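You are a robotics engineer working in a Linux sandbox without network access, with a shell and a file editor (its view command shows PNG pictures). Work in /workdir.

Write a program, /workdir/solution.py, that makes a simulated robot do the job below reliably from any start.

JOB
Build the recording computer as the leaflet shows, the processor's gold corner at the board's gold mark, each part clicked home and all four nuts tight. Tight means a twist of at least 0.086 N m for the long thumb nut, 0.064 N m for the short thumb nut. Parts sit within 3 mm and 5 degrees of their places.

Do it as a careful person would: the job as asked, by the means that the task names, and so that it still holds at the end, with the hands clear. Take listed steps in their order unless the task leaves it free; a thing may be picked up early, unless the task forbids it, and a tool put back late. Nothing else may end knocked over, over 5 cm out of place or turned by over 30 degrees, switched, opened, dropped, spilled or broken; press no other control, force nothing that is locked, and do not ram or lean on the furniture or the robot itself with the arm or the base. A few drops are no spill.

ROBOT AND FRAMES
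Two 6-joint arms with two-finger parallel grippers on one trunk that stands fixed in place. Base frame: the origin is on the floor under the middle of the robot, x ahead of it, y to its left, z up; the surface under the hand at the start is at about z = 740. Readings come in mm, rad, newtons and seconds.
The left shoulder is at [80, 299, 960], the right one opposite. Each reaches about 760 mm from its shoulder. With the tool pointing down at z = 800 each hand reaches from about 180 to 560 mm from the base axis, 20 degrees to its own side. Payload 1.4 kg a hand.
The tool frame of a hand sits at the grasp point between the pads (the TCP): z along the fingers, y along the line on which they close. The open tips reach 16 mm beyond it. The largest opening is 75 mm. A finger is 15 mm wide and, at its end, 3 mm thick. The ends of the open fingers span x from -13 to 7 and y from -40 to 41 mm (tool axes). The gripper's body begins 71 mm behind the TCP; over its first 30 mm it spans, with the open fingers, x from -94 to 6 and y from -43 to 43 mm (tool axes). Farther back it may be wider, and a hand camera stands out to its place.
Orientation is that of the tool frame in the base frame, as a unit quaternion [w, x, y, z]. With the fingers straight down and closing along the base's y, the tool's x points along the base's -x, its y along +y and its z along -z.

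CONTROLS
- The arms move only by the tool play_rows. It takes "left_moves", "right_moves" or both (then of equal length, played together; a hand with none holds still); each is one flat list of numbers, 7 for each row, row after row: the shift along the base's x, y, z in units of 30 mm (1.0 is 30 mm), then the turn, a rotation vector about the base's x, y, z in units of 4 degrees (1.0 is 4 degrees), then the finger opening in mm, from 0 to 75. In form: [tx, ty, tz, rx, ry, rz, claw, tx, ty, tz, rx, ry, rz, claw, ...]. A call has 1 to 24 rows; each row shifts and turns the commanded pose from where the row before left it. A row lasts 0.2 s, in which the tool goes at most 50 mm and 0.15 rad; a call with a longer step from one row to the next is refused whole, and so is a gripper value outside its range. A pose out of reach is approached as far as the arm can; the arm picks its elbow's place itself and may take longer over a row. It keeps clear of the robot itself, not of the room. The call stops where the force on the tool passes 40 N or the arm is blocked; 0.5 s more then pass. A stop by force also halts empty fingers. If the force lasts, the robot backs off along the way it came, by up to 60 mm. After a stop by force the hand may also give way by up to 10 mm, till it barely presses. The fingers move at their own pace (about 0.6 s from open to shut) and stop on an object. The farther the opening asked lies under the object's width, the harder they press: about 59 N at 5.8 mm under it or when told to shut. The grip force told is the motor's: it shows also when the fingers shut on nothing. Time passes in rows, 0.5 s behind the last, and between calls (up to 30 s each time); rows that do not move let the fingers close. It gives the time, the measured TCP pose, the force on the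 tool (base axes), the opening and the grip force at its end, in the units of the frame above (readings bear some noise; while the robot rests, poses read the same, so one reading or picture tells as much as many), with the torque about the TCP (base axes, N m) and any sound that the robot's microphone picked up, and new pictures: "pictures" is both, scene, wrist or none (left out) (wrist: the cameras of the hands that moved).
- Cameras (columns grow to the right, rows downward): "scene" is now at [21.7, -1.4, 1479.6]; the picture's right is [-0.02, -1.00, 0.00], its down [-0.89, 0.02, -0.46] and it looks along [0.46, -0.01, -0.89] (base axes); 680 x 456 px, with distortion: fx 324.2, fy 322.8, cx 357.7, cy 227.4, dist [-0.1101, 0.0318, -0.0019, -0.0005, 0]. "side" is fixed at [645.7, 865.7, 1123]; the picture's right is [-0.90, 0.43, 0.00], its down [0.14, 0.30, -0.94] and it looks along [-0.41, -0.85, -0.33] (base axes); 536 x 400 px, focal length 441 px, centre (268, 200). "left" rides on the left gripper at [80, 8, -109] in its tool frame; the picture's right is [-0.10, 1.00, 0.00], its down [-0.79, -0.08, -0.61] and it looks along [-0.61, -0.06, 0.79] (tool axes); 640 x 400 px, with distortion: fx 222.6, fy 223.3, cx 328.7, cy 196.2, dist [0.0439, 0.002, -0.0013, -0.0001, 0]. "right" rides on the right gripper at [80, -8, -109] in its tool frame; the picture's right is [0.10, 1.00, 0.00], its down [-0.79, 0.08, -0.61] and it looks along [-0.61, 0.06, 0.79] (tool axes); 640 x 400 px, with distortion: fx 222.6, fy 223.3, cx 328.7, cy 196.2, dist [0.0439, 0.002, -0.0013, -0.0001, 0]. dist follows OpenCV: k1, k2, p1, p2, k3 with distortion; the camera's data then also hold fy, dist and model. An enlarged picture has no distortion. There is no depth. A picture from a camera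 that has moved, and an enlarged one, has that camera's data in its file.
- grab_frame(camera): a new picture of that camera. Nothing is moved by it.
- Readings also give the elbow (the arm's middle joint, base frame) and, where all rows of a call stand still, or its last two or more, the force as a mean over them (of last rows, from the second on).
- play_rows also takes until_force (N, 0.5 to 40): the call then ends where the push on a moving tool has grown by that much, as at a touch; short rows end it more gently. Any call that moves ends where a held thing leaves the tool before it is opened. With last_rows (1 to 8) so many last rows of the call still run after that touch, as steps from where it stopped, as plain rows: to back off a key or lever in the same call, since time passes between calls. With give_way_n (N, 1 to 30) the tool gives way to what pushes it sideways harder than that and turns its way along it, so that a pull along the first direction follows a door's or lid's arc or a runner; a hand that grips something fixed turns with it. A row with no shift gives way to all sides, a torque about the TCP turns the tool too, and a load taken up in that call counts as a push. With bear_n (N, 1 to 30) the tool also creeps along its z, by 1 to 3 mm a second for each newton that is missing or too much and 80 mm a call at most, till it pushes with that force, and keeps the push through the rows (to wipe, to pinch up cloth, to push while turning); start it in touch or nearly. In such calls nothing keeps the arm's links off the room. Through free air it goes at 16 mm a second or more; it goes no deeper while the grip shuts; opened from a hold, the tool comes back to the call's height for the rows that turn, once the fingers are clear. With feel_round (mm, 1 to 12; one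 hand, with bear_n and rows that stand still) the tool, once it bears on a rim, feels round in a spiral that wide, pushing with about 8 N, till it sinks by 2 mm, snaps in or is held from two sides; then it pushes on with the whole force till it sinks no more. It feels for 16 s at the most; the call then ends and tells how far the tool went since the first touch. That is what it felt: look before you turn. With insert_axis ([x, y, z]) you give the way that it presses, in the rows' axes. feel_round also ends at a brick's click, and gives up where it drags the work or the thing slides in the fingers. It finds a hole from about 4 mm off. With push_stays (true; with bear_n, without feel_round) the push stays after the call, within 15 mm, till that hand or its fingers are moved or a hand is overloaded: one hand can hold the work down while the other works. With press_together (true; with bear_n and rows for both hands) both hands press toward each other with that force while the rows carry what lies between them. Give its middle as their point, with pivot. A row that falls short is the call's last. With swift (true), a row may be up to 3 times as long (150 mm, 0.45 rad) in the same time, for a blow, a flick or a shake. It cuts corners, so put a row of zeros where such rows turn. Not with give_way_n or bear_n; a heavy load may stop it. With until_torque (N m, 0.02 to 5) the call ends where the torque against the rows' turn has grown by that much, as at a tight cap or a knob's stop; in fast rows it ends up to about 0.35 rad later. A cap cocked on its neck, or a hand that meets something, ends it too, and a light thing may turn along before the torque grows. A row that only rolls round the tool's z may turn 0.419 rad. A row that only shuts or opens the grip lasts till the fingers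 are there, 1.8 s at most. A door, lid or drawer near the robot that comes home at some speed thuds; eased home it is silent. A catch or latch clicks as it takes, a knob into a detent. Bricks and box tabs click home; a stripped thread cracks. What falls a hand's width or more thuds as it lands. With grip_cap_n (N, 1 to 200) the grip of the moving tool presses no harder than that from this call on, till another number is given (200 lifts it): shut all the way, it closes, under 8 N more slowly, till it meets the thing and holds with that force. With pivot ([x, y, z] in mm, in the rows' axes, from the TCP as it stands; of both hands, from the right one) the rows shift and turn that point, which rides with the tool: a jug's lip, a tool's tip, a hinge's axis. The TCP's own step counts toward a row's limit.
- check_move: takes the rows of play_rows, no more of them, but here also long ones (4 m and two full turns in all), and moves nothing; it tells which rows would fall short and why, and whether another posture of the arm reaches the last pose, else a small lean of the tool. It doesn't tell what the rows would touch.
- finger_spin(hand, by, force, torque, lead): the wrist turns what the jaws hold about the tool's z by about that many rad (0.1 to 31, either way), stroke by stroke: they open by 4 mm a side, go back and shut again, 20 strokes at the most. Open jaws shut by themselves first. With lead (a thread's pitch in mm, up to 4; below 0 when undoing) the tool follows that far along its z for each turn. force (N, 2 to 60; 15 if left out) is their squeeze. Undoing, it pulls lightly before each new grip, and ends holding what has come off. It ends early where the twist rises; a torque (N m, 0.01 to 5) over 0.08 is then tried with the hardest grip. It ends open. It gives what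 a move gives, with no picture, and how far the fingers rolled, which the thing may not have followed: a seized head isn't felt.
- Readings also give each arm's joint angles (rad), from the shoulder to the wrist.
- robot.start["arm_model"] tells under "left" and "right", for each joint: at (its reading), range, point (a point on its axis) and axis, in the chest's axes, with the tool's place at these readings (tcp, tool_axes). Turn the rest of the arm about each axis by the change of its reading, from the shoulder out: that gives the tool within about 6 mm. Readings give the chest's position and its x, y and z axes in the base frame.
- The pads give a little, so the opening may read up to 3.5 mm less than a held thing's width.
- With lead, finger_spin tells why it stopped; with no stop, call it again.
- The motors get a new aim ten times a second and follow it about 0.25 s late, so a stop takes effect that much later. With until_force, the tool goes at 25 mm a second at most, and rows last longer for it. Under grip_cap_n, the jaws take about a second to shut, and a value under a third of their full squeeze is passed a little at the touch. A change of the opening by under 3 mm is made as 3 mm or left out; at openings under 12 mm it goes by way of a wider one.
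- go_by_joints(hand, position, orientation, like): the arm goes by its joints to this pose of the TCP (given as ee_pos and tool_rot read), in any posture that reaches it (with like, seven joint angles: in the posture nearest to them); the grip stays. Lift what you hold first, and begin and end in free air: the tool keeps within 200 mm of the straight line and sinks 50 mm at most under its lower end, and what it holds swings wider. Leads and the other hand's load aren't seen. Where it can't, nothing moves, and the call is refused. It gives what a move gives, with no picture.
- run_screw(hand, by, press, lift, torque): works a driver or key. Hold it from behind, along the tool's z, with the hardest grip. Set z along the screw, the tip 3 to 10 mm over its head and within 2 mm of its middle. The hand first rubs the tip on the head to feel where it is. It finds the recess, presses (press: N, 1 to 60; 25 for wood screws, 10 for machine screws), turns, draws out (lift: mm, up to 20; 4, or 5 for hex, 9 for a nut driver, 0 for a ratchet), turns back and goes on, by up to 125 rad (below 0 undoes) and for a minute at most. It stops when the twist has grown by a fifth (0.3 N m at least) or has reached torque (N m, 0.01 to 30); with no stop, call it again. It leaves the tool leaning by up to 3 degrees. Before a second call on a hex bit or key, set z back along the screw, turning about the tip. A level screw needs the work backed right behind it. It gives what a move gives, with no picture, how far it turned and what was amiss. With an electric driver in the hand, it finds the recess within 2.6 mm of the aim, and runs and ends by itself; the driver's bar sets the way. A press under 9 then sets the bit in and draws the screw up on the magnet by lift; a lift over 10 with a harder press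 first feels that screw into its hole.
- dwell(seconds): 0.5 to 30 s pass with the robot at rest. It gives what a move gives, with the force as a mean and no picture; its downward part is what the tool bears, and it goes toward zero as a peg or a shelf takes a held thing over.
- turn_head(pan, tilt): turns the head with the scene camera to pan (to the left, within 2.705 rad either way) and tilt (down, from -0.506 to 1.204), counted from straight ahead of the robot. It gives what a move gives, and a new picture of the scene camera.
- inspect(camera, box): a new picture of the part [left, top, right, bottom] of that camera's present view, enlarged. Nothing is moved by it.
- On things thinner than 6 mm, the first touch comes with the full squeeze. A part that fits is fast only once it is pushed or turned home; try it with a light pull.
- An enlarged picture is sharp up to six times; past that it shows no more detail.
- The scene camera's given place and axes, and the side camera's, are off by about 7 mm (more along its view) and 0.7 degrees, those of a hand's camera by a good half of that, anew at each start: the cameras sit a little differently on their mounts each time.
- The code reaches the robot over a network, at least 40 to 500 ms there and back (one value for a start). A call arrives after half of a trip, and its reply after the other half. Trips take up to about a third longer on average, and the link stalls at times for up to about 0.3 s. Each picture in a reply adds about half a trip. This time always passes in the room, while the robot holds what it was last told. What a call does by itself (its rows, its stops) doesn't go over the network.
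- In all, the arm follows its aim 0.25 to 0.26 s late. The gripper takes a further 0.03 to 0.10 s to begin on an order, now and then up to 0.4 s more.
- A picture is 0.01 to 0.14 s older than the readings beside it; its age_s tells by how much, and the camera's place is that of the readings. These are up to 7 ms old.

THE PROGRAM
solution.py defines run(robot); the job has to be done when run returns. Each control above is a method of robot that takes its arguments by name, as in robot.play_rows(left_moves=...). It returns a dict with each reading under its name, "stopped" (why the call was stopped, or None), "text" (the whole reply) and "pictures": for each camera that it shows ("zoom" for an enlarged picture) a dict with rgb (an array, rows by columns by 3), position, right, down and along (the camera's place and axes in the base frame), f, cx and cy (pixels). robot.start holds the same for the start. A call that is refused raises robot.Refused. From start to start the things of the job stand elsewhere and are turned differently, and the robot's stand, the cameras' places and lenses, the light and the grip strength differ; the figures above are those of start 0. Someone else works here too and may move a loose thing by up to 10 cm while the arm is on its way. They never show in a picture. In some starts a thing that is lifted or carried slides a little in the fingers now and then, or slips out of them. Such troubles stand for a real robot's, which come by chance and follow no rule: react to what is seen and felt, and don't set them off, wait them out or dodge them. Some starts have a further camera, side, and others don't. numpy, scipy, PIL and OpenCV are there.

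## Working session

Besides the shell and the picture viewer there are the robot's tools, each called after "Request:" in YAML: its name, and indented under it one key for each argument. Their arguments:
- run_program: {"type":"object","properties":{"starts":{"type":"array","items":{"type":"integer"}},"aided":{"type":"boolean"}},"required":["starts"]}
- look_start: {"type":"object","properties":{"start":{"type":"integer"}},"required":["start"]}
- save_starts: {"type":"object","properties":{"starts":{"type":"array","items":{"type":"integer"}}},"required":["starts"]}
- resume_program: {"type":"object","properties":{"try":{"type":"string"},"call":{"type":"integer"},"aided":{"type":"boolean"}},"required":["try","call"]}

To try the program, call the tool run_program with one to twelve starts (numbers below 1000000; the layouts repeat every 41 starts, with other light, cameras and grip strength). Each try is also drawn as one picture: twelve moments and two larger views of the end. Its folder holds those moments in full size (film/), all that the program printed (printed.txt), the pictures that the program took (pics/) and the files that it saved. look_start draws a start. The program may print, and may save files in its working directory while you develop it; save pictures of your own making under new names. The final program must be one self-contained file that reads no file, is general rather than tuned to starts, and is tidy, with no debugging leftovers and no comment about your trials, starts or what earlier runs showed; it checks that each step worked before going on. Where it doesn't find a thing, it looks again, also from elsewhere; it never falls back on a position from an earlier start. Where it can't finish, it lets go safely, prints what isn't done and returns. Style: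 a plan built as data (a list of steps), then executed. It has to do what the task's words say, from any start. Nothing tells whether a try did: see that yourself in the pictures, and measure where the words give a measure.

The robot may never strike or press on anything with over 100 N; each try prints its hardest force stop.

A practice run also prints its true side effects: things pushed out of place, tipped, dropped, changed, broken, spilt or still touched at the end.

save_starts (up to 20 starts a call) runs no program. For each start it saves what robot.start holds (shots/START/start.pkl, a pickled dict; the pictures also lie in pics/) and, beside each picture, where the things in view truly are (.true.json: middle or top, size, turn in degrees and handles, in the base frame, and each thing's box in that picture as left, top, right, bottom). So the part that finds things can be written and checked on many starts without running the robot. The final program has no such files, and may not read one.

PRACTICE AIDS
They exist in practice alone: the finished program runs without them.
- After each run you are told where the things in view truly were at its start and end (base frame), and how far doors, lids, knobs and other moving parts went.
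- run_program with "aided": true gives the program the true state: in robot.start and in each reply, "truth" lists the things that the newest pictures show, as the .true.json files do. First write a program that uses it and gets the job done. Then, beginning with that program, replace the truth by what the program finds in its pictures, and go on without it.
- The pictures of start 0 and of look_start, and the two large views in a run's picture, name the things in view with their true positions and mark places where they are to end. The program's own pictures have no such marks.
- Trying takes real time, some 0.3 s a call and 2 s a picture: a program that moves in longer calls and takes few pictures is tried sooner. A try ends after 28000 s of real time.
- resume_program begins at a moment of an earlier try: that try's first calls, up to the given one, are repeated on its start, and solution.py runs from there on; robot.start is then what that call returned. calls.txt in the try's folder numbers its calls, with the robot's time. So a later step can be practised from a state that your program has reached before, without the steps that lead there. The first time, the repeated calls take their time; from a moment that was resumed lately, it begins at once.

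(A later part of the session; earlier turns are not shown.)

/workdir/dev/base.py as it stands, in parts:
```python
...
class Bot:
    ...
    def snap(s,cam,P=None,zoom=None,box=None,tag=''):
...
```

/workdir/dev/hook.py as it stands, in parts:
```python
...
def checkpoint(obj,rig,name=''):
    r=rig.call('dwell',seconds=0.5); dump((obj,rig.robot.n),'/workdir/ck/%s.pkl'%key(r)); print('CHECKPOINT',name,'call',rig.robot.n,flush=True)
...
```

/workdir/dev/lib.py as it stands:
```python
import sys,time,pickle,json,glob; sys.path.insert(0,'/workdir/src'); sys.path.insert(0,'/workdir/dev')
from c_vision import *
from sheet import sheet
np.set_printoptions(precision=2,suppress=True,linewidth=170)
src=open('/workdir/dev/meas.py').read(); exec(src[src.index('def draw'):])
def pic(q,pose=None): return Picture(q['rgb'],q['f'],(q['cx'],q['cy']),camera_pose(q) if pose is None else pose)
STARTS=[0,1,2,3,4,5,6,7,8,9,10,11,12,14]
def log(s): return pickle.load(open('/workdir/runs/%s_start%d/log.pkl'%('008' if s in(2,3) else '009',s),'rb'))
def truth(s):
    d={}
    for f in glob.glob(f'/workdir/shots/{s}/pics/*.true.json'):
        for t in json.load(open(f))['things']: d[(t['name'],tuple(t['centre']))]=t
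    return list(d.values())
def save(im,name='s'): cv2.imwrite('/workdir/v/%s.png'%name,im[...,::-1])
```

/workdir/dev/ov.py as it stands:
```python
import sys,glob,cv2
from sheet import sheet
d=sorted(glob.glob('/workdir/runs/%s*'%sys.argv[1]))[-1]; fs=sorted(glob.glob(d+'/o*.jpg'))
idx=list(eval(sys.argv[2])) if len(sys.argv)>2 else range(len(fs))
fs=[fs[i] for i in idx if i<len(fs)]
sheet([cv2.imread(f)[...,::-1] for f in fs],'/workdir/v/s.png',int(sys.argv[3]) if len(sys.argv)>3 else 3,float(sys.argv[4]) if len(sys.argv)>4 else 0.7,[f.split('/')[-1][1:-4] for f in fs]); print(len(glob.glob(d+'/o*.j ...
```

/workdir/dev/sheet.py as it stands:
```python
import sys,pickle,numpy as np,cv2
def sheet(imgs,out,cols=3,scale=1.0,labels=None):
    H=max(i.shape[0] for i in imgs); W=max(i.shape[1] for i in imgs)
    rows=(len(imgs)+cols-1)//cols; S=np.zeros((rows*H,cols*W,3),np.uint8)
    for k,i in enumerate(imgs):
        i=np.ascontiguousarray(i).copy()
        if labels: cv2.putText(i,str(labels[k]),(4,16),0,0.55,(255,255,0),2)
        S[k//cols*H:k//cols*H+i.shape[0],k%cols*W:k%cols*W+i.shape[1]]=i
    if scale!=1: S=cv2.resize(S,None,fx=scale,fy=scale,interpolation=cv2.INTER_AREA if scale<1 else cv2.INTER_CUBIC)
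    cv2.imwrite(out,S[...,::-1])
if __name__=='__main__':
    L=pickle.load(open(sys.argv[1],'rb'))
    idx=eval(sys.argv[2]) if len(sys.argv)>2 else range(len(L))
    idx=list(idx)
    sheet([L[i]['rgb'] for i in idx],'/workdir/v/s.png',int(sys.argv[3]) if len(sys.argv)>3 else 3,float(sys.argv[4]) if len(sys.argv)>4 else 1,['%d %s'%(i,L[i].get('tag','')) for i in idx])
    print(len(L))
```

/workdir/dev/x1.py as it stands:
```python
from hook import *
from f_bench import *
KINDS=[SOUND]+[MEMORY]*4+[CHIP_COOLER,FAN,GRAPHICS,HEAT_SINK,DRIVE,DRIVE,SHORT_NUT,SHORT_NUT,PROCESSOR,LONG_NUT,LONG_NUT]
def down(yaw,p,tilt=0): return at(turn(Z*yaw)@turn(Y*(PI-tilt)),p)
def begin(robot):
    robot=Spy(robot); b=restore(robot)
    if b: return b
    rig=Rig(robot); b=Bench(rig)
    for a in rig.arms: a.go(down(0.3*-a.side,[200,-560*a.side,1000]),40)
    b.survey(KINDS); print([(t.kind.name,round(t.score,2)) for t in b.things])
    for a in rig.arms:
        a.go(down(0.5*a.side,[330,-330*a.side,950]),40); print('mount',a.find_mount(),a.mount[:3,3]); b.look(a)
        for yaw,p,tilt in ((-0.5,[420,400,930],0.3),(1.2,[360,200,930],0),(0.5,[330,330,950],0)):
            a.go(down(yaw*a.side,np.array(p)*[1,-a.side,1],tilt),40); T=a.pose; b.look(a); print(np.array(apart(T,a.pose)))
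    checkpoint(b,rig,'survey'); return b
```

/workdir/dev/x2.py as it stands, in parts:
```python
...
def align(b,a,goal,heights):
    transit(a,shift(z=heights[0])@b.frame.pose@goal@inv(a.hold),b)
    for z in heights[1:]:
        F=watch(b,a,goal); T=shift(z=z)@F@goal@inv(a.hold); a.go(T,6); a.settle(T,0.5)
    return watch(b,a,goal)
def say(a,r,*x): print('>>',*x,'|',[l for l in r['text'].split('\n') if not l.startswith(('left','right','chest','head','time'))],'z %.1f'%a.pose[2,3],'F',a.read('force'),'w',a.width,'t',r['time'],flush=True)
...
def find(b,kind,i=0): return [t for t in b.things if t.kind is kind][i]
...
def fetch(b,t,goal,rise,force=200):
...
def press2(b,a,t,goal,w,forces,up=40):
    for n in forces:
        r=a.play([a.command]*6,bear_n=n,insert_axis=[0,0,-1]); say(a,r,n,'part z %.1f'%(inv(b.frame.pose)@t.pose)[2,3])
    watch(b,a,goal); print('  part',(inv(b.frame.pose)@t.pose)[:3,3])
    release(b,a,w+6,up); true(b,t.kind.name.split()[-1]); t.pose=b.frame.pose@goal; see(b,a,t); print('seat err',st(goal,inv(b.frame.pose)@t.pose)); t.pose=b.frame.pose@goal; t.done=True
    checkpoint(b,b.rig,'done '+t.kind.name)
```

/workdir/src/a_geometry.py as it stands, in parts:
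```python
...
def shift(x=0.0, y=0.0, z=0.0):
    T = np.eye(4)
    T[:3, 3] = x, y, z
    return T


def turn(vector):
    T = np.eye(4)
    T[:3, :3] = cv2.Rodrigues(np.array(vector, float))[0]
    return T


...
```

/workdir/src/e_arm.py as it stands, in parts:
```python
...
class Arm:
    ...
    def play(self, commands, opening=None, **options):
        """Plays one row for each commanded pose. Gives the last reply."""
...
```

Request:
resume_program:
  try: "021_start0"
  call: 410
  aided: true

```text
start 0: the program ran to its end; ended at 864 s after 156 calls; force stops 0; side effects: none; picture: runs/022_start0/film.png
truly, at the start (base frame, mm): open computer frame middle [380.0, 40.0, 791.0], turned -89.0 degrees; processor middle [437.0, -381.0, 769.0], turned -66.0 degrees; heat sink middle [447.0, -242.0, 760.0], turned 163.0 degrees; long thumb nut middle [221.0, -200.0, 773.0], turned 39.0 degrees; long thumb nut middle [250.0, -271.0, 773.0], turned 56.0 degrees; cooling fan middle [556.0, -251.0, 750.0], turned -92.0 degrees; memory stick middle [521.0, 365.0, 766.0], turned -94.0 degrees; memory stick middle [518.0, 331.0, 766.0], turned -94.0 degrees; memory stick middle [515.0, 299.0, 766.0], turned -94.0 degrees; memory stick middle [513.0, 267.0, 766.0], turned -94.0 degrees; chip cooler middle [613.0, -114.0, 750.0], turned -8.0 degrees; graphics card middle [330.0, 373.0, 780.0], turned -85.0 degrees; sound card middle [270.0, 387.0, 779.0], turned -85.0 degrees; short thumb nut middle [343.0, -302.0, 748.0], turned -158.0 degrees; short thumb nut middle [322.0, -401.0, 748.0], turned -3.0 degrees; drive middle [458.0, -428.0, 795.0], turned -66.0 degrees
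truly, at the end (base frame, mm): open computer frame middle [380.0, 40.0, 791.0], turned -89.0 degrees; processor middle [430.0, 59.0, 774.0], turned -89.0 degrees; heat sink middle [431.0, 59.0, 798.0], turned 91.0 degrees; long thumb nut middle [221.0, -200.0, 773.0], turned 39.0 degrees; long thumb nut middle [430.0, 6.0, 806.0], turned 38.0 degrees; cooling fan middle [431.0, 58.0, 823.0], turned 0.0 degrees; memory stick middle [521.0, 365.0, 766.0], turned -94.0 degrees; memory stick middle [422.0, 140.0, 789.0], turned -90.0 degrees; memory stick middle [515.0, 299.0, 766.0], turned -94.0 degrees; memory stick middle [513.0, 267.0, 766.0], turned -94.0 degrees; chip cooler middle [299.0, -25.0, 777.0], turned 91.0 degrees; graphics card middle [330.0, 373.0, 780.0], turned -85.0 degrees; sound card middle [270.0, 387.0, 779.0], turned -85.0 degrees; short thumb nut middle [343.0, -302.0, 748.0], turned -158.0 degrees; short thumb nut middle [322.0, -401.0, 748.0], turned -3.0 degrees; drive middle [458.0, -428.0, 795.0], turned -66.0 degrees
.22]
frame 0.72 [ 0.03 -0.06 -0.02  0.57 -0.13 -0.29] err [-1.91  0.09 -0.01 -0.29  0.17 -1.22]
  part [ 81.96 -81.77  24.76]
>> relieve | ["stopped in row 1 (right hand): the force on the tool changed by as much as was asked; the commanded pose now lies on the row's line, as far along as the tool got"] z 791.7 F [ 1.  -1.  -1.5] w 35.1 t 789.1
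TRUE [([299.0, -25.0, 777.0], 91.0, 0)]
see chip cooler 0.91 [ 0.06  0.01 -0.02 -0.1  -0.45  0.51]
seat err [-0.01  0.06 -0.02  0.45 -0.1   0.51]
CHECKPOINT done chip cooler call 512
memory stick L7 L0 0.009538981500335338
way 32 0.2s None [2.35 0.46]
way 25 0.1s None [2.2  0.28]
see memory stick 0.72 [-0.42  0.38  2.16  0.41 -0.5  -0.29]
see memory stick 0.76 [-0.57  0.36  0.19 -0.39 -0.08  0.04]
at [-0.12  0.03 -0.06  0.08  0.05 -0.62]
grip 6.1 59.5
held 0.75 [-0.02 -0.11 -0.13  0.08  0.15 -0.52] sd [0.91 0.18 1.01]
way 15 0.6s None [2.43 0.42]
held 0.77 [ 0.06  0.56 -0.25 -0.53  0.1  -0.53] sd [1.17 0.18 1.34]
frame 0.79 [-0.1   0.04 -0.    0.13 -0.14  0.31] err [ 0.54  0.98  0.46 -2.07  2.57 36.24]
held 0.74 [-0.09  1.37 -0.21  0.31  0.26 -0.62] sd [0.88 0.18 1.15]
frame 0.77 [-0.09  0.   -0.02  0.19  0.    0.01] err [ 0.27  0.9   0.02 -1.24  0.33 13.4 ]
held 0.77 [ 0.18  1.01 -0.28 -0.22  0.02 -0.14] sd [1.19 0.18 1.32]
frame 0.76 [-0.12  0.02  0.03  0.12 -0.15  0.15] err [-0.3  -0.48 -0.21  1.05 -0.55  8.34]
CHECKPOINT aligned memory stick call 551
>> 8 part z 33.7 | [] z 811.8 F [-4.7  2.  10.3] w 6.1 t 846.9
>> 12 part z 31.2 | [] z 809.3 F [-1.7  0.3 10.6] w 6.1 t 848.8
>> 16 part z 29.5 | [] z 807.6 F [ 0.6 -0.1 16.8] w 6.1 t 850.7
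>> 20 part z 27.5 | [] z 805.7 F [-1.4  0.6 19. ] w 6.1 t 852.6
>> 24 part z 26.3 | [] z 804.4 F [-2.5  1.3 25.2] w 6.1 t 854.5
>> 28 part z 24.9 | [] z 803.0 F [-1.8  0.7 27.5] w 6.1 t 856.4
held 0.80 [-0.15  4.67 -0.12  1.79  0.09  0.04] sd [0.82 0.19 1.57]
frame 0.77 [-0.17  0.07  0.   -0.04 -0.06 -0.41] err [ 0.18  3.73 -0.44 -4.22  0.06  1.63]
  part [-82.11  37.57  27.92]
>> relieve | ["stopped in row 1 (left hand): the force on the tool changed by as much as was asked; the commanded pose now lies on the row's line, as far along as the tool got"] z 810.6 F [-6.   2.5  2. ] w 6.1 t 858.7
TRUE [([521.0, 365.0, 766.0], -94.0, 3), ([422.0, 140.0, 789.0], -90.0, 3), ([515.0, 299.0, 766.0], -94.0, 3), ([513.0, 267.0, 766.0], -94.0, 3)]
see memory stick 0.81 [ 0.26 -0.65 -0.33  1.04  0.19  1.4 ]
seat err [ 0.65  0.25 -0.33 -0.18  1.04  1.4 ]
CHECKPOINT done memory stick call 566
```

```bash
cd /workdir; grep -v '^way\|^held\|^see' runs/022_start0/printed.txt | head -60; python dev/ov.py 022 "[-1,-2,-3,-4]" 2 0.8; cat runs/022_start0/calls.txt | tail -5
```

```text
fan R15 R15 0.42162737543817097
at [-0.33 -0.15  0.15  1.01 -0.37  1.04]
grip 48.9 59.0
frame 0.81 [-0.02  0.03  0.02 -0.19 -0.01  0.34] err [ 0.17 -0.56  0.21  0.98  0.21 34.44]
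frame 0.78 [-0.08  0.07  0.02  0.04 -0.09  0.33] err [ 0.07 -0.14 -0.1  -0.27  0.91 14.71]
frame 0.80 [-0.06  0.07  0.01 -0.13 -0.09  0.34] err [-0.01  0.07 -0.04 -0.39  0.79  7.52]
CHECKPOINT aligned fan call 444
>> 8 part z 73.7 | [] z 839.2 F [-2.2 -2.9  4.6] w 48.9 t 714.7
>> 12 part z 72.5 | [] z 838.0 F [ 0.8  0.8 12.3] w 48.9 t 716.6
>> 16 part z 71.7 | [] z 837.2 F [ 0.9  0.8 14.7] w 48.9 t 718.5
>> 20 part z 70.0 | ['heard: snap'] z 835.4 F [ 1.3  0.4 20.4] w 48.9 t 720.4
>> 24 part z 68.9 | [] z 834.3 F [ 0.2 -1.1 24.2] w 48.9 t 722.3
>> 28 part z 67.1 | [] z 832.5 F [-0.8 -1.1 26.5] w 48.9 t 724.2
frame 0.78 [-0.09  0.09  0.01 -0.5  -0.06  0.12] err [ 1.03 -0.26 -0.05  1.62  0.42  0.24]
  part [-0.47 51.24 72.98]
>> relieve | ["stopped in row 1 (right hand): the force on the tool changed by as much as was asked; the commanded pose now lies on the row's line, as far along as the tool got"] z 843.3 F [-4.6 -4.7  5.5] w 48.9 t 726.3
TRUE [([431.0, 58.0, 823.0], 0.0, 1)]
seat err [-0.14  1.16 -0.11 -0.23  1.22  1.3 ]
CHECKPOINT done fan call 459
chip cooler R30 R30 0.740616051237205
at [ 0.1  -0.25  0.09  0.86  0.84  0.83]
grip 35.1 58.7
frame 0.78 [ 0.05 -0.22  0.06  0.1   0.17  0.48] err [-2.06 -0.03 -0.4   1.72  0.7  36.8 ]
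frame 0.75 [ 0.06 -0.06  0.02  0.2   0.19  0.  ] err [-0.01 -0.32 -0.01  0.31 -0.38 13.86]
frame 0.74 [ 0.06 -0.08 -0.04  0.23  0.14  0.15] err [ 0.09 -0.02  0.32  0.25  0.38  6.22]
CHECKPOINT aligned chip cooler call 497
>> 8 part z 25.6 | ['heard: snap'] z 789.4 F [ 1.3 -1.3  5.1] w 35.1 t 777.4
>> 12 part z 24.3 | [] z 788.1 F [-6.5 -6.5 18. ] w 35.1 t 779.3
>> 16 part z 24.3 | [] z 788.1 F [-4.4 -4.7 16.7] w 35.1 t 781.1
>> 20 part z 23.7 | [] z 787.5 F [-6.3 -7.6 24.6] w 35.1 t 783.0
>> 24 part z 23.6 | [] z 787.4 F [-4.4 -7.1 25.6] w 35.1 t 785.0
>> 28 part z 22.2 | [] z 786.0 F [-5.  -7.7 26.9] w 35.1 t 786.8
frame 0.72 [ 0.03 -0.06 -0.02  0.57 -0.13 -0.29] err [-1.91  0.09 -0.01 -0.29  0.17 -1.22]
  part [ 81.96 -81.77  24.76]
>> relieve | ["stopped in row 1 (right hand): the force on the tool changed by as much as was asked; the commanded pose now lies on the row's line, as far along as the tool got"] z 791.7 F [ 1.  -1.  -1.5] w 35.1 t 789.1
TRUE [([299.0, -25.0, 777.0], 91.0, 0)]
seat err [-0.01  0.06 -0.02  0.45 -0.1   0.51]
CHECKPOINT done chip cooler call 512
memory stick L7 L0 0.009538981500335338
at [-0.12  0.03 -0.06  0.08  0.05 -0.62]
grip 6.1 59.5
frame 0.79 [-0.1   0.04 -0.    0.13 -0.14  0.31] err [ 0.54  0.98  0.46 -2.07  2.57 36.24]
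frame 0.77 [-0.09  0.   -0.02  0.19  0.    0.01] err [ 0.27  0.9   0.02 -1.24  0.33 13.4 ]
frame 0.76 [-0.12  0.02  0.03  0.12 -0.15  0.15] err [-0.3  -0.48 -0.21  1.05 -0.55  8.34]
CHECKPOINT aligned memory stick call 551
>> 8 part z 33.7 | [] z 811.8 F [-4.7  2.  10.3] w 6.1 t 846.9
>> 12 part z 31.2 | [] z 809.3 F [-1.7  0.3 10.6] w 6.1 t 848.8
>> 16 part z 29.5 | [] z 807.6 F [ 0.6 -0.1 16.8] w 6.1 t 850.7
>> 20 part z 27.5 | [] z 805.7 F [-1.4  0.6 19. ] w 6.1 t 852.6
>> 24 part z 26.3 | [] z 804.4 F [-2.5  1.3 25.2] w 6.1 t 854.5
>> 28 part z 24.9 | [] z 803.0 F [-1.8  0.7 27.5] w 6.1 t 856.4
frame 0.77 [-0.17  0.07  0.   -0.04 -0.06 -0.41] err [ 0.18  3.73 -0.44 -4.22  0.06  1.63]
  part [-82.11  37.57  27.92]
>> relieve | ["stopped in row 1 (left hand): the force on the tool changed by as much as was asked; the commanded pose now lies on the row's line, as far along as the tool got"] z 810.6 F [-6.   2.5  2. ] w 6.1 t 858.7
TRUE [([521.0, 365.0, 766.0], -94.0, 3), ([422.0, 140.0, 789.0], -90.0, 3), ([515.0, 299.0, 766.0], -94.0, 3), ([513.0, 267.0, 766.0], -94.0, 3)]
seat err [ 0.65  0.25 -0.33 -0.18  1.04  1.4 ]
CHECKPOINT done memory stick call 566
24
562 861.5 s play_rows
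563 861.6 s inspect
564 861.9 s inspect
565 862.6 s inspect
566 864.0 s dwell
```

View /workdir/v/s.png

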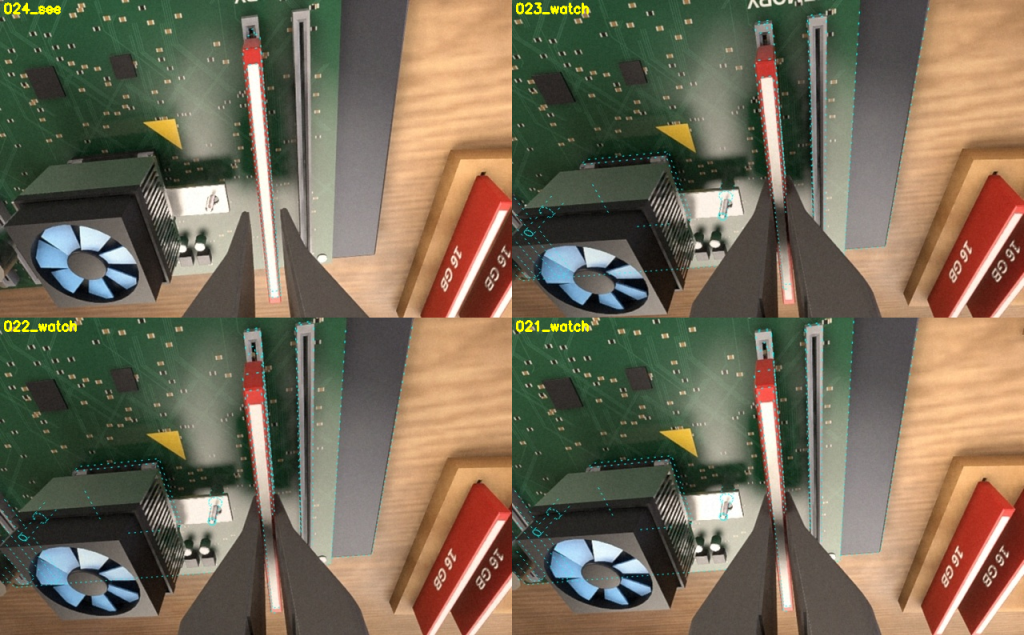

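```bash
cd /workdir; ls runs/003_start0 runs/003_start0/pics | head -40; ls runs/022_start0/pics | wc -l; ls runs/022_start0/pics | tail -30; ls runs/022_start0/film
```

```text
runs/003_start0:
calls.txt
film
film.png
pics
printed.txt
solution.py

runs/003_start0/pics:
000_left.json
000_left.png
000_right.json
000_right.png
000_scene.json
000_scene.png
000_side.json
000_side.png
062_right.json
062_right.png
063_zoom.json
063_zoom.png
067_scene.json
067_scene.png
96
578_zoom.json
578_zoom.png
584_zoom.json
584_zoom.png
585_zoom.json
585_zoom.png
593_zoom.json
593_zoom.png
595_zoom.json
595_zoom.png
596_zoom.json
596_zoom.png
601_zoom.json
601_zoom.png
602_zoom.json
602_zoom.png
609_zoom.json
609_zoom.png
610_zoom.json
610_zoom.png
619_zoom.json
619_zoom.png
620_zoom.json
620_zoom.png
624_zoom.json
624_zoom.png
625_zoom.json
625_zoom.png
626_zoom.json
626_zoom.png
00_493s.png
01_520s.png
02_549s.png
03_581s.png
04_612s.png
05_646s.png
06_681s.png
07_719s.png
08_759s.png
09_804s.png
10_847s.png
11_864s.png
```

```bash
cd /workdir/dev; cat > /tmp/a.py <<'E'
import sys; sys.path.insert(0,'/workdir/dev')
from lib import *
L=log(0); print([ (q['tag']) for q in L])
import glob
for r in ('002','004','005','006','007'):
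    print(r,[f.split('/')[-1] for f in glob.glob('/workdir/runs/%s_start0/*'%r)], len(glob.glob('/workdir/runs/%s_start0/pics/*.png'%r)))
E
python /tmp/a.py; ls ../runs/002_start0/pics | grep png | tr '\n' ' '
```

```text
['tile', 'tile', 'tile', 'tile', 'tile', 'tile', 'tile', 'tile', 'tile', 'tile', 'tile', 'tile', 'tile', 'tile', 'tile', 'tile', 'tile', 'tile', 'tile', 'tile', 'tile', 'tile', 'tile', 'full', 'w75', 'w40', 'w12', 'own', 'w75', 'w40', 'w12', 'own']
002 ['z_r1.png', 'z_leaf.png', 'film', 'z_left.png', 'calls.txt', 'solution.py', 'z_r2.png', 'z_l5.png', 'z_b3.png', 'z_r3.png', 'z_board.png', 'z_b4.png', 'z_l2.png', 'z_l3.png', 'z_l6.png', 'z_l1.png', 'printed.txt', 'z_b1.png', 'pics', 'z_b2.png', 'z_right.png', 'z_l4.png', 'film.png'] 21
004 ['film', 'calls.txt', 'solution.py', 'printed.txt', 'pics', 'log.pkl', 'film.png'] 35
005 ['film', 'calls.txt', 'solution.py', 'printed.txt', 'pics', 'log.pkl', 'film.png'] 87
006 ['film', 'calls.txt', 'solution.py', 'printed.txt', 'pics', 'log.pkl', 'film.png'] 33
007 ['film', 'calls.txt', 'solution.py', 'printed.txt', 'pics', 'log.pkl', 'film.png'] 118
000_left.png 000_right.png 000_scene.png 000_side.png 001_zoom.png 002_zoom.png 003_zoom.png 004_zoom.png 005_zoom.png 006_zoom.png 007_zoom.png 008_zoom.png 009_zoom.png 010_zoom.png 011_zoom.png 012_zoom.png 014_zoom.png 015_zoom.png 016_zoom.png 017_zoom.png 018_zoom.png 
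```

```bash
cd /workdir/dev; cat > /tmp/a.py <<'E'
import sys; sys.path.insert(0,'/workdir/dev')
from lib import *
ims=[cv2.imread('/workdir/runs/002_start0/z_l%d.png'%i)[...,::-1] for i in range(1,7)]
print([i.shape for i in ims]); sheet(ims,'/workdir/v/s.png',3,0.8)
E
python /tmp/a.py
```

```text
[(455, 680, 3), (455, 680, 3), (455, 680, 3), (455, 680, 3), (455, 680, 3), (455, 680, 3)]
```

View /workdir/v/s.png

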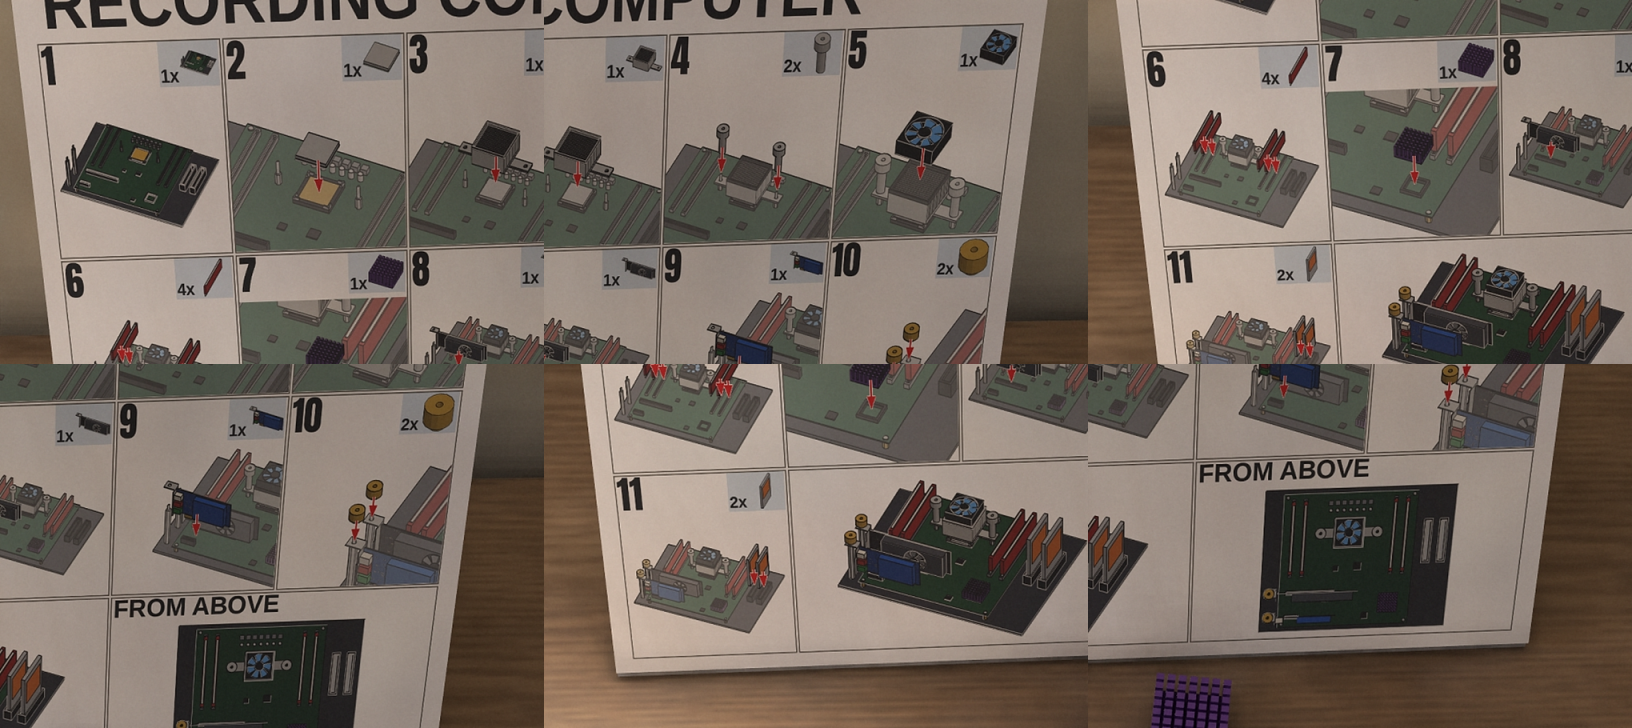

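```bash
cd /workdir/dev; cat > /tmp/a.py <<'E'
import sys; sys.path.insert(0,'/workdir/dev')
from lib import *
ims=[cv2.imread('/workdir/runs/022_start0/pics/%d_zoom.png'%i)[...,::-1] for i in (596,610,620,626)]
ims=[cv2.resize(i[:200,220:460],None,fx=3,fy=3,interpolation=cv2.INTER_CUBIC) for i in ims]
print([i.shape for i in ims]); sheet(ims,'/workdir/v/s.png',2,0.9)
E
python /tmp/a.py
```

```text
[(600, 720, 3), (600, 720, 3), (600, 720, 3), (600, 720, 3)]
```

View /workdir/v/s.png

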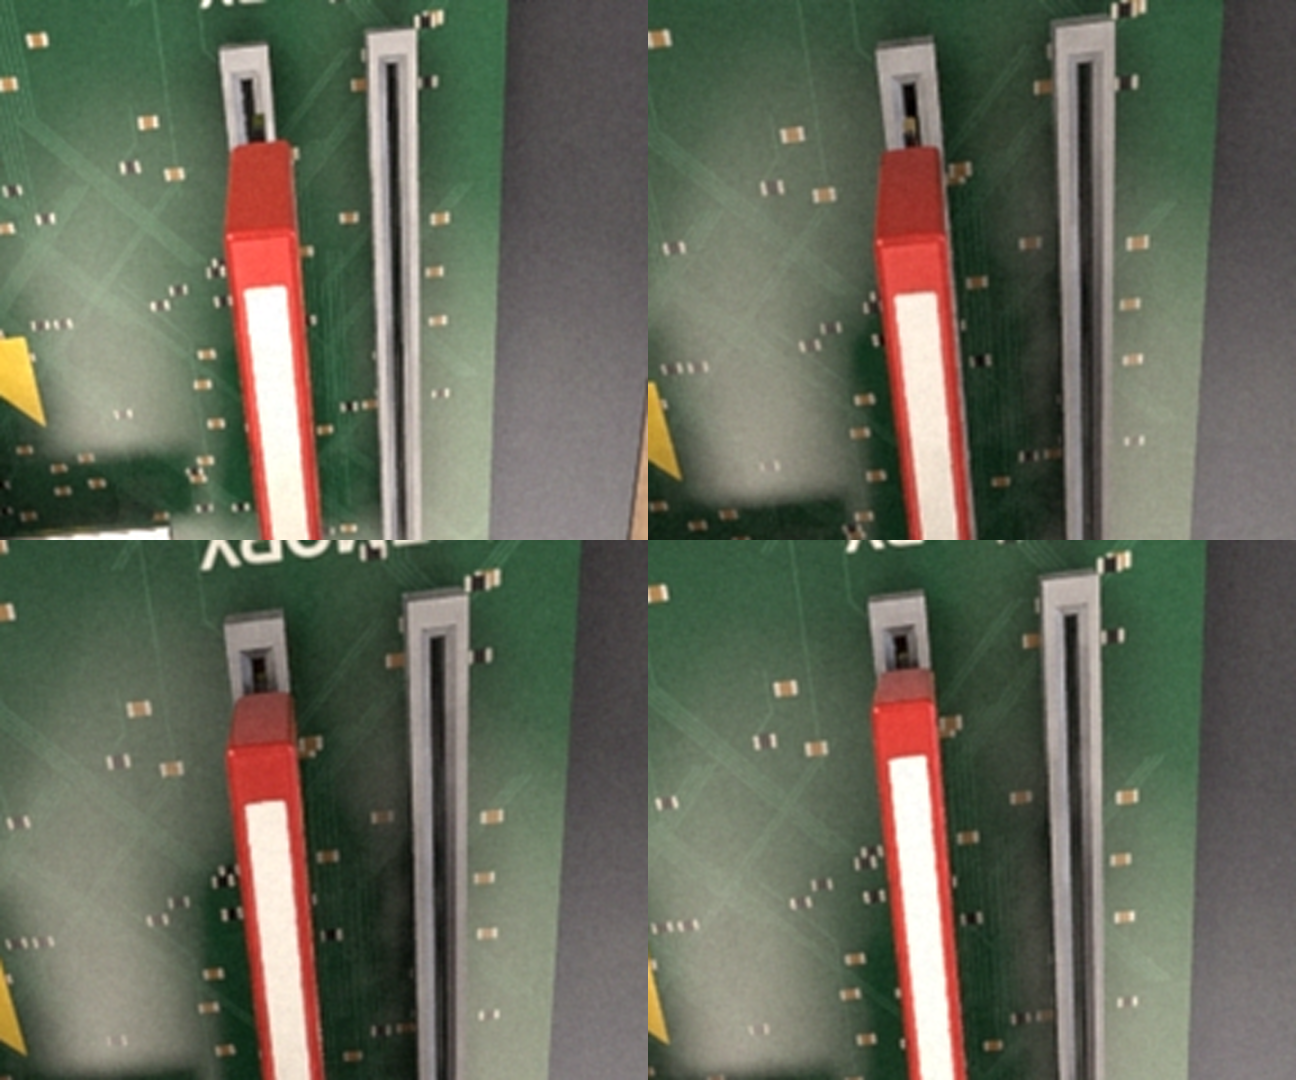

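```bash
cd /workdir
cat >> dev/x2.py <<'E'
def feel(b,a,t,goal,w,up=40,n=26,wide=3):
    r=a.play([a.command]*2,bear_n=n,feel_round=wide,insert_axis=[0,0,-1]); say(a,r,'feel','part z %.1f'%(inv(b.frame.pose)@t.pose)[2,3]); print({k:v for k,v in r.items() if 'heard' in k or 'sound' in k})
    press2(b,a,t,goal,w,() if 'snap' in r['text'] else (20,28),up)
def inst3(b,t,goal,rise,up=40):
    a,goal,w=fetch(b,t,goal,rise)
    align(b,a,goal,(rise+30,rise+8,rise+3,rise+2)); a.goal=goal; a.w=w; checkpoint(b,b.rig,'aligned '+t.kind.name)
    press2(b,a,t,goal,w,(8,12,16,20,24,28),up)
E
cat > solution.py <<'E'
import sys; sys.path.insert(0,'/workdir/dev')
from x2 import *
def run(robot):
    b=begin(robot); a,R=b.rig.arms; t=a.held
    feel(b,a,t,a.goal,a.w)
    inst3(b,find(b,GRAPHICS),shift(*POSTS[0],29),11)
    inst3(b,find(b,SOUND),shift(*POSTS[1],29),11)
    inst3(b,find(b,DRIVE),shift(*BAYS[0],13)@turn(Z*PI),20)
    print('.\n'*1200)
E
```

```text
(no output)
```

Request:
resume_program:
  try: "022_start0"
  call: 551
  aided: true

```text
start 0: the program ran to its end; ended at 1055 s after 168 calls; force stops 0; side effects: none; picture: runs/023_start0/film.png
truly, at the start (base frame, mm): open computer frame middle [380.0, 40.0, 791.0], turned -89.0 degrees; processor middle [437.0, -381.0, 769.0], turned -66.0 degrees; heat sink middle [447.0, -242.0, 760.0], turned 163.0 degrees; long thumb nut middle [221.0, -200.0, 773.0], turned 39.0 degrees; long thumb nut middle [250.0, -271.0, 773.0], turned 56.0 degrees; cooling fan middle [556.0, -251.0, 750.0], turned -92.0 degrees; memory stick middle [521.0, 365.0, 766.0], turned -94.0 degrees; memory stick middle [518.0, 331.0, 766.0], turned -94.0 degrees; memory stick middle [515.0, 299.0, 766.0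], turned -94.0 degrees; memory stick middle [513.0, 267.0, 766.0], turned -94.0 degrees; chip cooler middle [613.0, -114.0, 750.0], turned -8.0 degrees; graphics card middle [330.0, 373.0, 780.0], turned -85.0 degrees; sound card middle [270.0, 387.0, 779.0], turned -85.0 degrees; short thumb nut middle [343.0, -302.0, 748.0], turned -158.0 degrees; short thumb nut middle [322.0, -401.0, 748.0], turned -3.0 degrees; drive middle [458.0, -428.0, 795.0], turned -66.0 degrees
truly, at the end (base frame, mm): open computer frame middle [380.0, 40.0, 791.0], turned -89.0 degrees; processor middle [430.0, 59.0, 774.0], turned -89.0 degrees; heat sink middle [431.0, 59.0, 798.0], turned 91.0 degrees; long thumb nut middle [221.0, -200.0, 773.0], turned 39.0 degrees; long thumb nut middle [430.0, 6.0, 806.0], turned 38.0 degrees; cooling fan middle [431.0, 58.0, 823.0], turned 0.0 degrees; memory stick middle [521.0, 365.0, 766.0], turned -94.0 degrees; memory stick middle [422.0, 140.0, 789.0], turned -90.0 degrees; memory stick middle [515.0, 299.0, 766.0], turned -94.0 degrees; memory stick middle [513.0, 267.0, 766.0], turned -94.0 degrees; chip cooler middle [299.0, -25.0, 777.0], turned 91.0 degrees; graphics card middle [316.0, 120.0, 800.0], turned -90.0 degrees; sound card middle [273.0, 138.0, 800.0], turned -89.0 degrees; short thumb nut middle [343.0, -302.0, 748.0], turned -158.0 degrees; drive middle [411.0, -87.0, 803.0], turned 91.0 degrees; drive middle [472.0, -461.0, 795.0], turned -66.0 degrees
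3 -0.07  0.44 -1.66]
seat err [ 0.08 -0.48  0.33 -0.45 -0.07 -1.66]
CHECKPOINT done drive call 719
.
.
.
.
.
.
.
.
.
.
.
.
.
.
.
.
.
.
.
.
.
.
.
.
.
.
.
.
.
.
.
.
.
.
.
.
.
.
.
.
.
.
.
.
.
.
.
.
.
.
.
.
.
.
.
.
.
.
.
.
.
.
.
.
.
.
.
.
.
.
.
.
.
.
.
.
.
.
.
.
.
.
.
.
.
.
.
.
.
.
.
.
.
.
.
.
.
.
.
.
.
.
.
.
.
.
.
.
.
.
.
.
.
.
.
.
.
.
.
.
.
.
.
.
.
.
.
.
.
.
.
.
.
.
.
.
.
.
.
.
.
.
.
.
.
.
.
.
.
.
.
.
.
.
.
.
.
.
.
.
.
.
.
.
.
.
.
.
.
.
.
.
.
.
.
.
.
.
.
.
.
.
.
.
.
.
.
.
.
.
.
.
.
.
.
.
.
.
.
.
.
.
.
.
.
.
.
.
.
.
.
.
.
.
.
.
.
.
.
.
.
.
.
.
.
.
.
.
.
.
.
.
.
.
.
.
.
.
.
.
.
.
.
.
.
.
.
.
.
.
.
.
.
.
.
.
.
.
.
.
.
.
.
.
.
.
.
.
.
.
.
.
.
.
.
.
.
.
.
.
.
.
.
.
.
.
.
.
.
.
.
.
.
.
.
.
.
.
.
.
.
.
.
.
.
.
.
.
.
.
.
.
.
.
.
.
.
.
.
.
.
.
.
.
.
.
.
.
.
.
.
.
.
.
.
.
.
.
.
.
.
.
.
.
.
.
.
.
.
.
.
.
.
.
.
.
.
.
.
.
.
.
.
.
.
.
.
.
.
.
.
.
.
.
.
.
.
.
.
.
.
.
.
.
.
.
.
.
.
.
.
.
.
.
.
.
.
.
.
.
.
.
.
.
.
.
.
.
.
.
.
.
.
.
.
.
.
.
.
.
.
.
.
.
.
.
.
.
.
.
.
.
.
.
.
.
.
.
.
.
.
.
.
.
.
.
.
.
.
.
.
.
.
.
.
.
.
.
.
.
.
.
.
.
.
.
.
.
.
.
.
.
.
.
.
.
.
.
.
.
.
.
.
.
.
.
.
.
.
.
.
.
.
.
.
.
.
.
.
.
.
.
.
.
.
.
.
.
.
.
.
.
.
.
.
.
.
.
.
.
.
.
.
.
.
.
.
.
.
.
.
.
.
.
.
.
.
.
.
.
.
.
.
.
.
.
.
.
.
.
.
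.
.
.
.
.
.
.
.
.
.
.
.
.
.
.
.
.
.
.
.
.
.
.
.
.
.
.
.
.
.
.
.
.
.
.
.
.
.
.
.
.
.
.
.
.
.
.
.
.
.
.
.
.
.
.
.
.
.
.
.
.
.
.
.
.
.
.
.
.
.
.
.
.
.
.
.
.
.
.
.
.
.
.
.
.
.
.
.
.
.
.
.
.
.
.
.
.
.
.
.
.
.
.
.
.
.
.
.
.
.
.
.
.
.
.
.
.
.
.
.
.
.
.
.
.
.
.
.
.
.
.
.
.
.
.
.
.
.
.
.
.
.
.
.
.
.
.
.
.
.
.
.
.
.
.
.
.
.
.
.
.
.
.
.
.
.
.
.
.
.
.
.
.
.
.
.
.
.
.
.
.
.
.
.
.
.
.
.
.
.
.
.
.
.
.
.
.
.
.
.
.
.
.
.
.
.
.
.
.
.
.
.
.
.
.
.
.
.
.
.
.
.
.
.
.
.
.
.
.
.
.
.
.
.
.
.
.
.
.
.
.
.
.
.
.
.
.
.
.
.
.
.
.
.
.
.
.
.
.
.
.
.
.
.
.
.
.
.
.
.
.
.
.
.
.
.
.
.
.
.
.
.
.
.
.
.
.
.
.
.
.
.
.
.
.
.
.
.
.
.
.
.
.
.
.
.
.
.
.
.
.
.
.
.
.
.
.
.
.
.
.
.
.
.
.
.
.
.
.
.
.
.
.
.
.
.
.
.
.
.
.
.
.
.
.
.
.
.
.
.
.
.
.
.
.
.
.
.
.
.
.
.
.
.
.
.
.
.
.
.
.
.
.
.
.
.
.
.
.
.
.
.
.
.
.
.
.
.
.
.
.
.
.
.
.
.
.
.
.
.
.
.
.
.
.
.
.
.
.
.
.
.
.
.
.
.
.
.
.
.
.
.
.
.
.
.
.
.
.
.
.
.
.
.
.
.
.
.
.
.
.
.
.
.
.
.
.
.
.
.
.
.
.
.
.
.
.
.
.
.
.
.
.
.
.
.
.
.
.
.
.
.
.
.
.
.
.
.
.
.
.
.
.
.
.
.
.
.
.
.
.
.
.
.
.
.
.
.
.
.
.
.
.
.
.
.
.
.
.
.
.
.
.
.
.
.
.
.
.
.
.
.
.
.
.
.
.
.
.
.
.
.
.
.
.
.
.
.
.
.
.
.
.
.
.
.
.
.
.
.
.
.
.
.
.
.
.
.
.
.
.
.
.
.
.
.
.
.
.
.
.
.
.
.
.
.
.
.
.
.
.
.
.
.
.
.
.
.
.
.
.
.
.
.
.
.
.
.
.
.
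.
.
.
.
.
.
.
.
.
.
.
.
.
.
.
.
.
.
.
.
.
.
.
.
.
.
.
.
.
.
.
.
.
.
.
.
.
.
.
.
.
.
.
.
.
.
.
.
.
```

```bash
cd /workdir; grep -v '^way\|^held\|^see\|^\.\|^$\|relieve' runs/023_start0/printed.txt | cut -c1-330 | head -70
cat >> dev/hook.py <<'E'
if '/runs/' in os.getcwd():
    import builtins; _log=open('log.txt','a'); _print=builtins.print
    def _p(*a,**k): k['file']=_log; k['flush']=True; _print(*a,**k)
    builtins.print=_p
E
```

```text
>> feel part z 29.0 | ['the left tool went since the first touch: [-3.1, 0.4, -6.5]', 'stopped in row 2 (left hand): it sank and bears again, or is held from two sides; the commanded pose is now the measured one'] z 807.1 F [ 4.5 -2.1  4.7] w 6.1 t 850.6
{}
>> 20 part z 26.6 | [] z 804.7 F [ 2.7 -0.8 21.8] w 6.1 t 852.5
>> 28 part z 25.1 | [] z 803.1 F [-2.1 -0.1 27.1] w 6.1 t 854.4
frame 0.76 [-0.15  0.02 -0.03  0.09 -0.16 -0.06] err [ 0.32 -4.8  -0.13 -1.19  0.23  1.29]
  part [-82.13  40.76  28.  ]
TRUE [([521.0, 365.0, 766.0], -94.0, 3), ([422.0, 140.0, 789.0], -90.0, 3), ([515.0, 299.0, 766.0], -94.0, 3), ([513.0, 267.0, 766.0], -94.0, 3)]
seat err [ 0.37  0.44 -0.27 -0.17  0.81  0.79]
CHECKPOINT done memory stick call 563
graphics card L1 L0 0.00011040012211666062
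at [-0.14  0.07  0.1  -0.53 -0.3  -0.04]
grip 17.4 59.1
frame 0.77 [-0.   -0.02  0.01  0.16 -0.2  -0.15] err [-0.28  0.24 -0.11 -4.85 -1.32 41.91]
frame 0.73 [ 0.02 -0.05 -0.02  0.22 -0.18  0.11] err [ 0.06  0.35  0.03 -0.46 -0.02 18.76]
frame 0.72 [ 0.   -0.03 -0.05 -0.02 -0.12  0.2 ] err [ 0.07 -0.32 -0.23 -0.03  1.4  13.67]
frame 0.73 [ 0.06 -0.07 -0.04  0.3   0.1   0.23] err [ 0.06  0.02 -0.18 -0.69 -0.34 12.16]
CHECKPOINT aligned graphics card call 600
>> 8 part z 35.7 | [] z 830.6 F [ 0.8 -1.5  7.7] w 17.4 t 907.4
>> 12 part z 34.1 | [] z 829.0 F [-0.8 -1.3 12.4] w 17.4 t 909.3
>> 16 part z 30.8 | ['heard: snap'] z 825.7 F [-1.3 -0.5 16.1] w 17.4 t 911.2
>> 20 part z 29.9 | [] z 824.7 F [-1.5 -1.4 20.4] w 17.4 t 913.1
>> 24 part z 29.8 | [] z 824.4 F [-1.8  0.  23.5] w 17.4 t 915.0
>> 28 part z 29.4 | [] z 823.8 F [-2.7 -0.8 25.6] w 17.4 t 916.9
frame 0.72 [ 0.06 -0.03  0.01  0.29  0.05 -0.32] err [-0.03 -0.69  0.05 -0.16  0.05  2.05]
  part [-141.07  -58.1    30.85]
TRUE [([316.0, 120.0, 801.0], -89.0, 1), ([270.0, 387.0, 779.0], -85.0, 0)]
seat err [ 1.35 -0.31  0.12  0.35  0.67  1.7 ]
CHECKPOINT done graphics card call 615
sound card L1 L0 7.357608600794263e-05
at [-0.23 -0.29 -0.32 -0.05  0.25  0.5 ]
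grip 12.6 58.7
frame 0.75 [ 0.03 -0.04 -0.04  0.22 -0.21  0.06] err [-0.27  0.2  -0.11 -1.79 -2.47 41.61]
frame 0.71 [ 0.03 -0.    0.04  0.29 -0.26 -0.03] err [ 0.02 -0.1  -0.09  0.79 -0.1  19.29]
frame 0.68 [ 0.   -0.02 -0.03  0.24 -0.22  0.1 ] err [ 0.07  0.24  0.36 -1.01 -0.34 13.66]
frame 0.69 [-0.   -0.05 -0.02  0.34 -0.3   0.11] err [-0.13 -0.06  0.06  0.02 -0.36 13.15]
CHECKPOINT aligned sound card call 653
>> 8 part z 35.8 | [] z 831.6 F [-0.8 -0.3  8.3] w 12.6 t 971.6
>> 12 part z 33.2 | [] z 829.0 F [ 0.3 -2.  13.8] w 12.6 t 973.5
>> 16 part z 29.6 | ['heard: snap'] z 825.3 F [-0.4 -2.1 16.7] w 12.6 t 975.4
>> 20 part z 29.4 | [] z 825.1 F [ 0.1 -3.5 19.9] w 12.6 t 977.2
>> 24 part z 29.1 | [] z 824.7 F [-1.1 -2.6 22.3] w 12.6 t 979.2
>> 28 part z 27.5 | [] z 822.7 F [-1.4 -3.4 28.3] w 12.6 t 981.0
frame 0.69 [-0.02  0.    0.05  0.52 -0.05 -0.54] err [ 0.3  -0.04 -0.12  0.98 -0.4   1.36]
  part [-140.45 -101.72   29.77]
TRUE [([316.0, 120.0, 800.0], -90.0, 2), ([273.0, 138.0, 800.0], -89.0, 1)]
seat err [-0.43 -0.25  0.11  1.15  0.29  1.68]
CHECKPOINT done sound card call 668
drive R1 R0 4.660436309846856
at [ 0.03 -0.    0.09  0.14 -0.41 -0.41]
grip 68.9 58.7
frame 0.79 [ 0.04 -0.02  0.04 -0.12  0.46 -0.26] err [ 0.49 -0.18 -0.07 -0.19 -0.15 53.41]
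frame 0.77 [ 0.03 -0.    0.06 -0.17  0.53 -0.36] err [-0.48 -0.03  0.11  0.23 -0.57 26.64]
frame 0.76 [ 0.05 -0.01  0.01  0.02  0.6  -0.23] err [-0.09 -0.35  0.11  0.25  0.01 22.94]
frame 0.77 [ 0.03  0.   -0.02  0.3   0.48 -0.36] err [-0.19  0.07  0.21 -0.62  0.36 22.18]
CHECKPOINT aligned drive call 704
>> 8 part z 15.9 | [] z 846.2 F [-1.2 -1.1  1.4] w 68.9 t 1037.4
>> 12 part z 10.5 | ['heard: snap'] z 840.8 F [ 3.3  3.2 13.1] w 68.9 t 1039.3
>> 16 part z 10.1 | [] z 840.4 F [ 6.2  4.  16. ] w 68.9 t 1041.2
>> 20 part z 9.3 | [] z 839.6 F [ 2.1  2.1 17.9] w 68.9 t 1043.1
>> 24 part z 8.0 | [] z 838.2 F [ 2.5  2.7 23.8] w 68.9 t 1045.0
>> 28 part z 7.1 | [] z 837.3 F [ 4.   3.1 27.5] w 68.9 t 1046.9
frame 0.73 [ 0.06 -0.08 -0.01  0.04  0.24 -0.09] err [-0.67 -0.18  0.32 -0.05 -0.08 -2.35]
  part [144.86  29.95  10.47]
TRUE [([411.0, -87.0, 803.0], 91.0, 0), ([472.0, -461.0, 795.0], -66.0, 0)]
seat err [ 0.08 -0.48  0.33 -0.45 -0.07 -1.66]
CHECKPOINT done drive call 719
```

```bash
cd /workdir/dev; cat > /tmp/a.py <<'E'
import sys; sys.path.insert(0,'/workdir/dev')
from lib import *
import glob
fs=sorted(glob.glob('/workdir/runs/023_start0/pics/*zoom.png')); print([f.split('/')[-1][:3] for f in fs])
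ims=[cv2.imread(f)[...,::-1] for f in (fs[0],fs[3],fs[12],fs[14])]
print([i.shape for i in ims]); sheet(ims,'/workdir/v/s.png',2,1.1)
E
python /tmp/a.py
```

```text
['617', '618', '622', '623', '624', '627', '628', '631', '632', '638', '640', '641', '645', '646', '653', '654', '661', '662', '670', '671', '676', '677', '678', '681', '682', '685', '686', '690', '693', '694', '701', '702', '708', '709', '715', '716', '725', '726', '730', '731', '732', '737', '738', '741', '742', '749', '751', '752', '760', '761', '763', '764', '768', '769', '777', '778', '782', '783', '784']
[(397, 640, 3), (397, 640, 3), (397, 640, 3), (397, 640, 3)]
```

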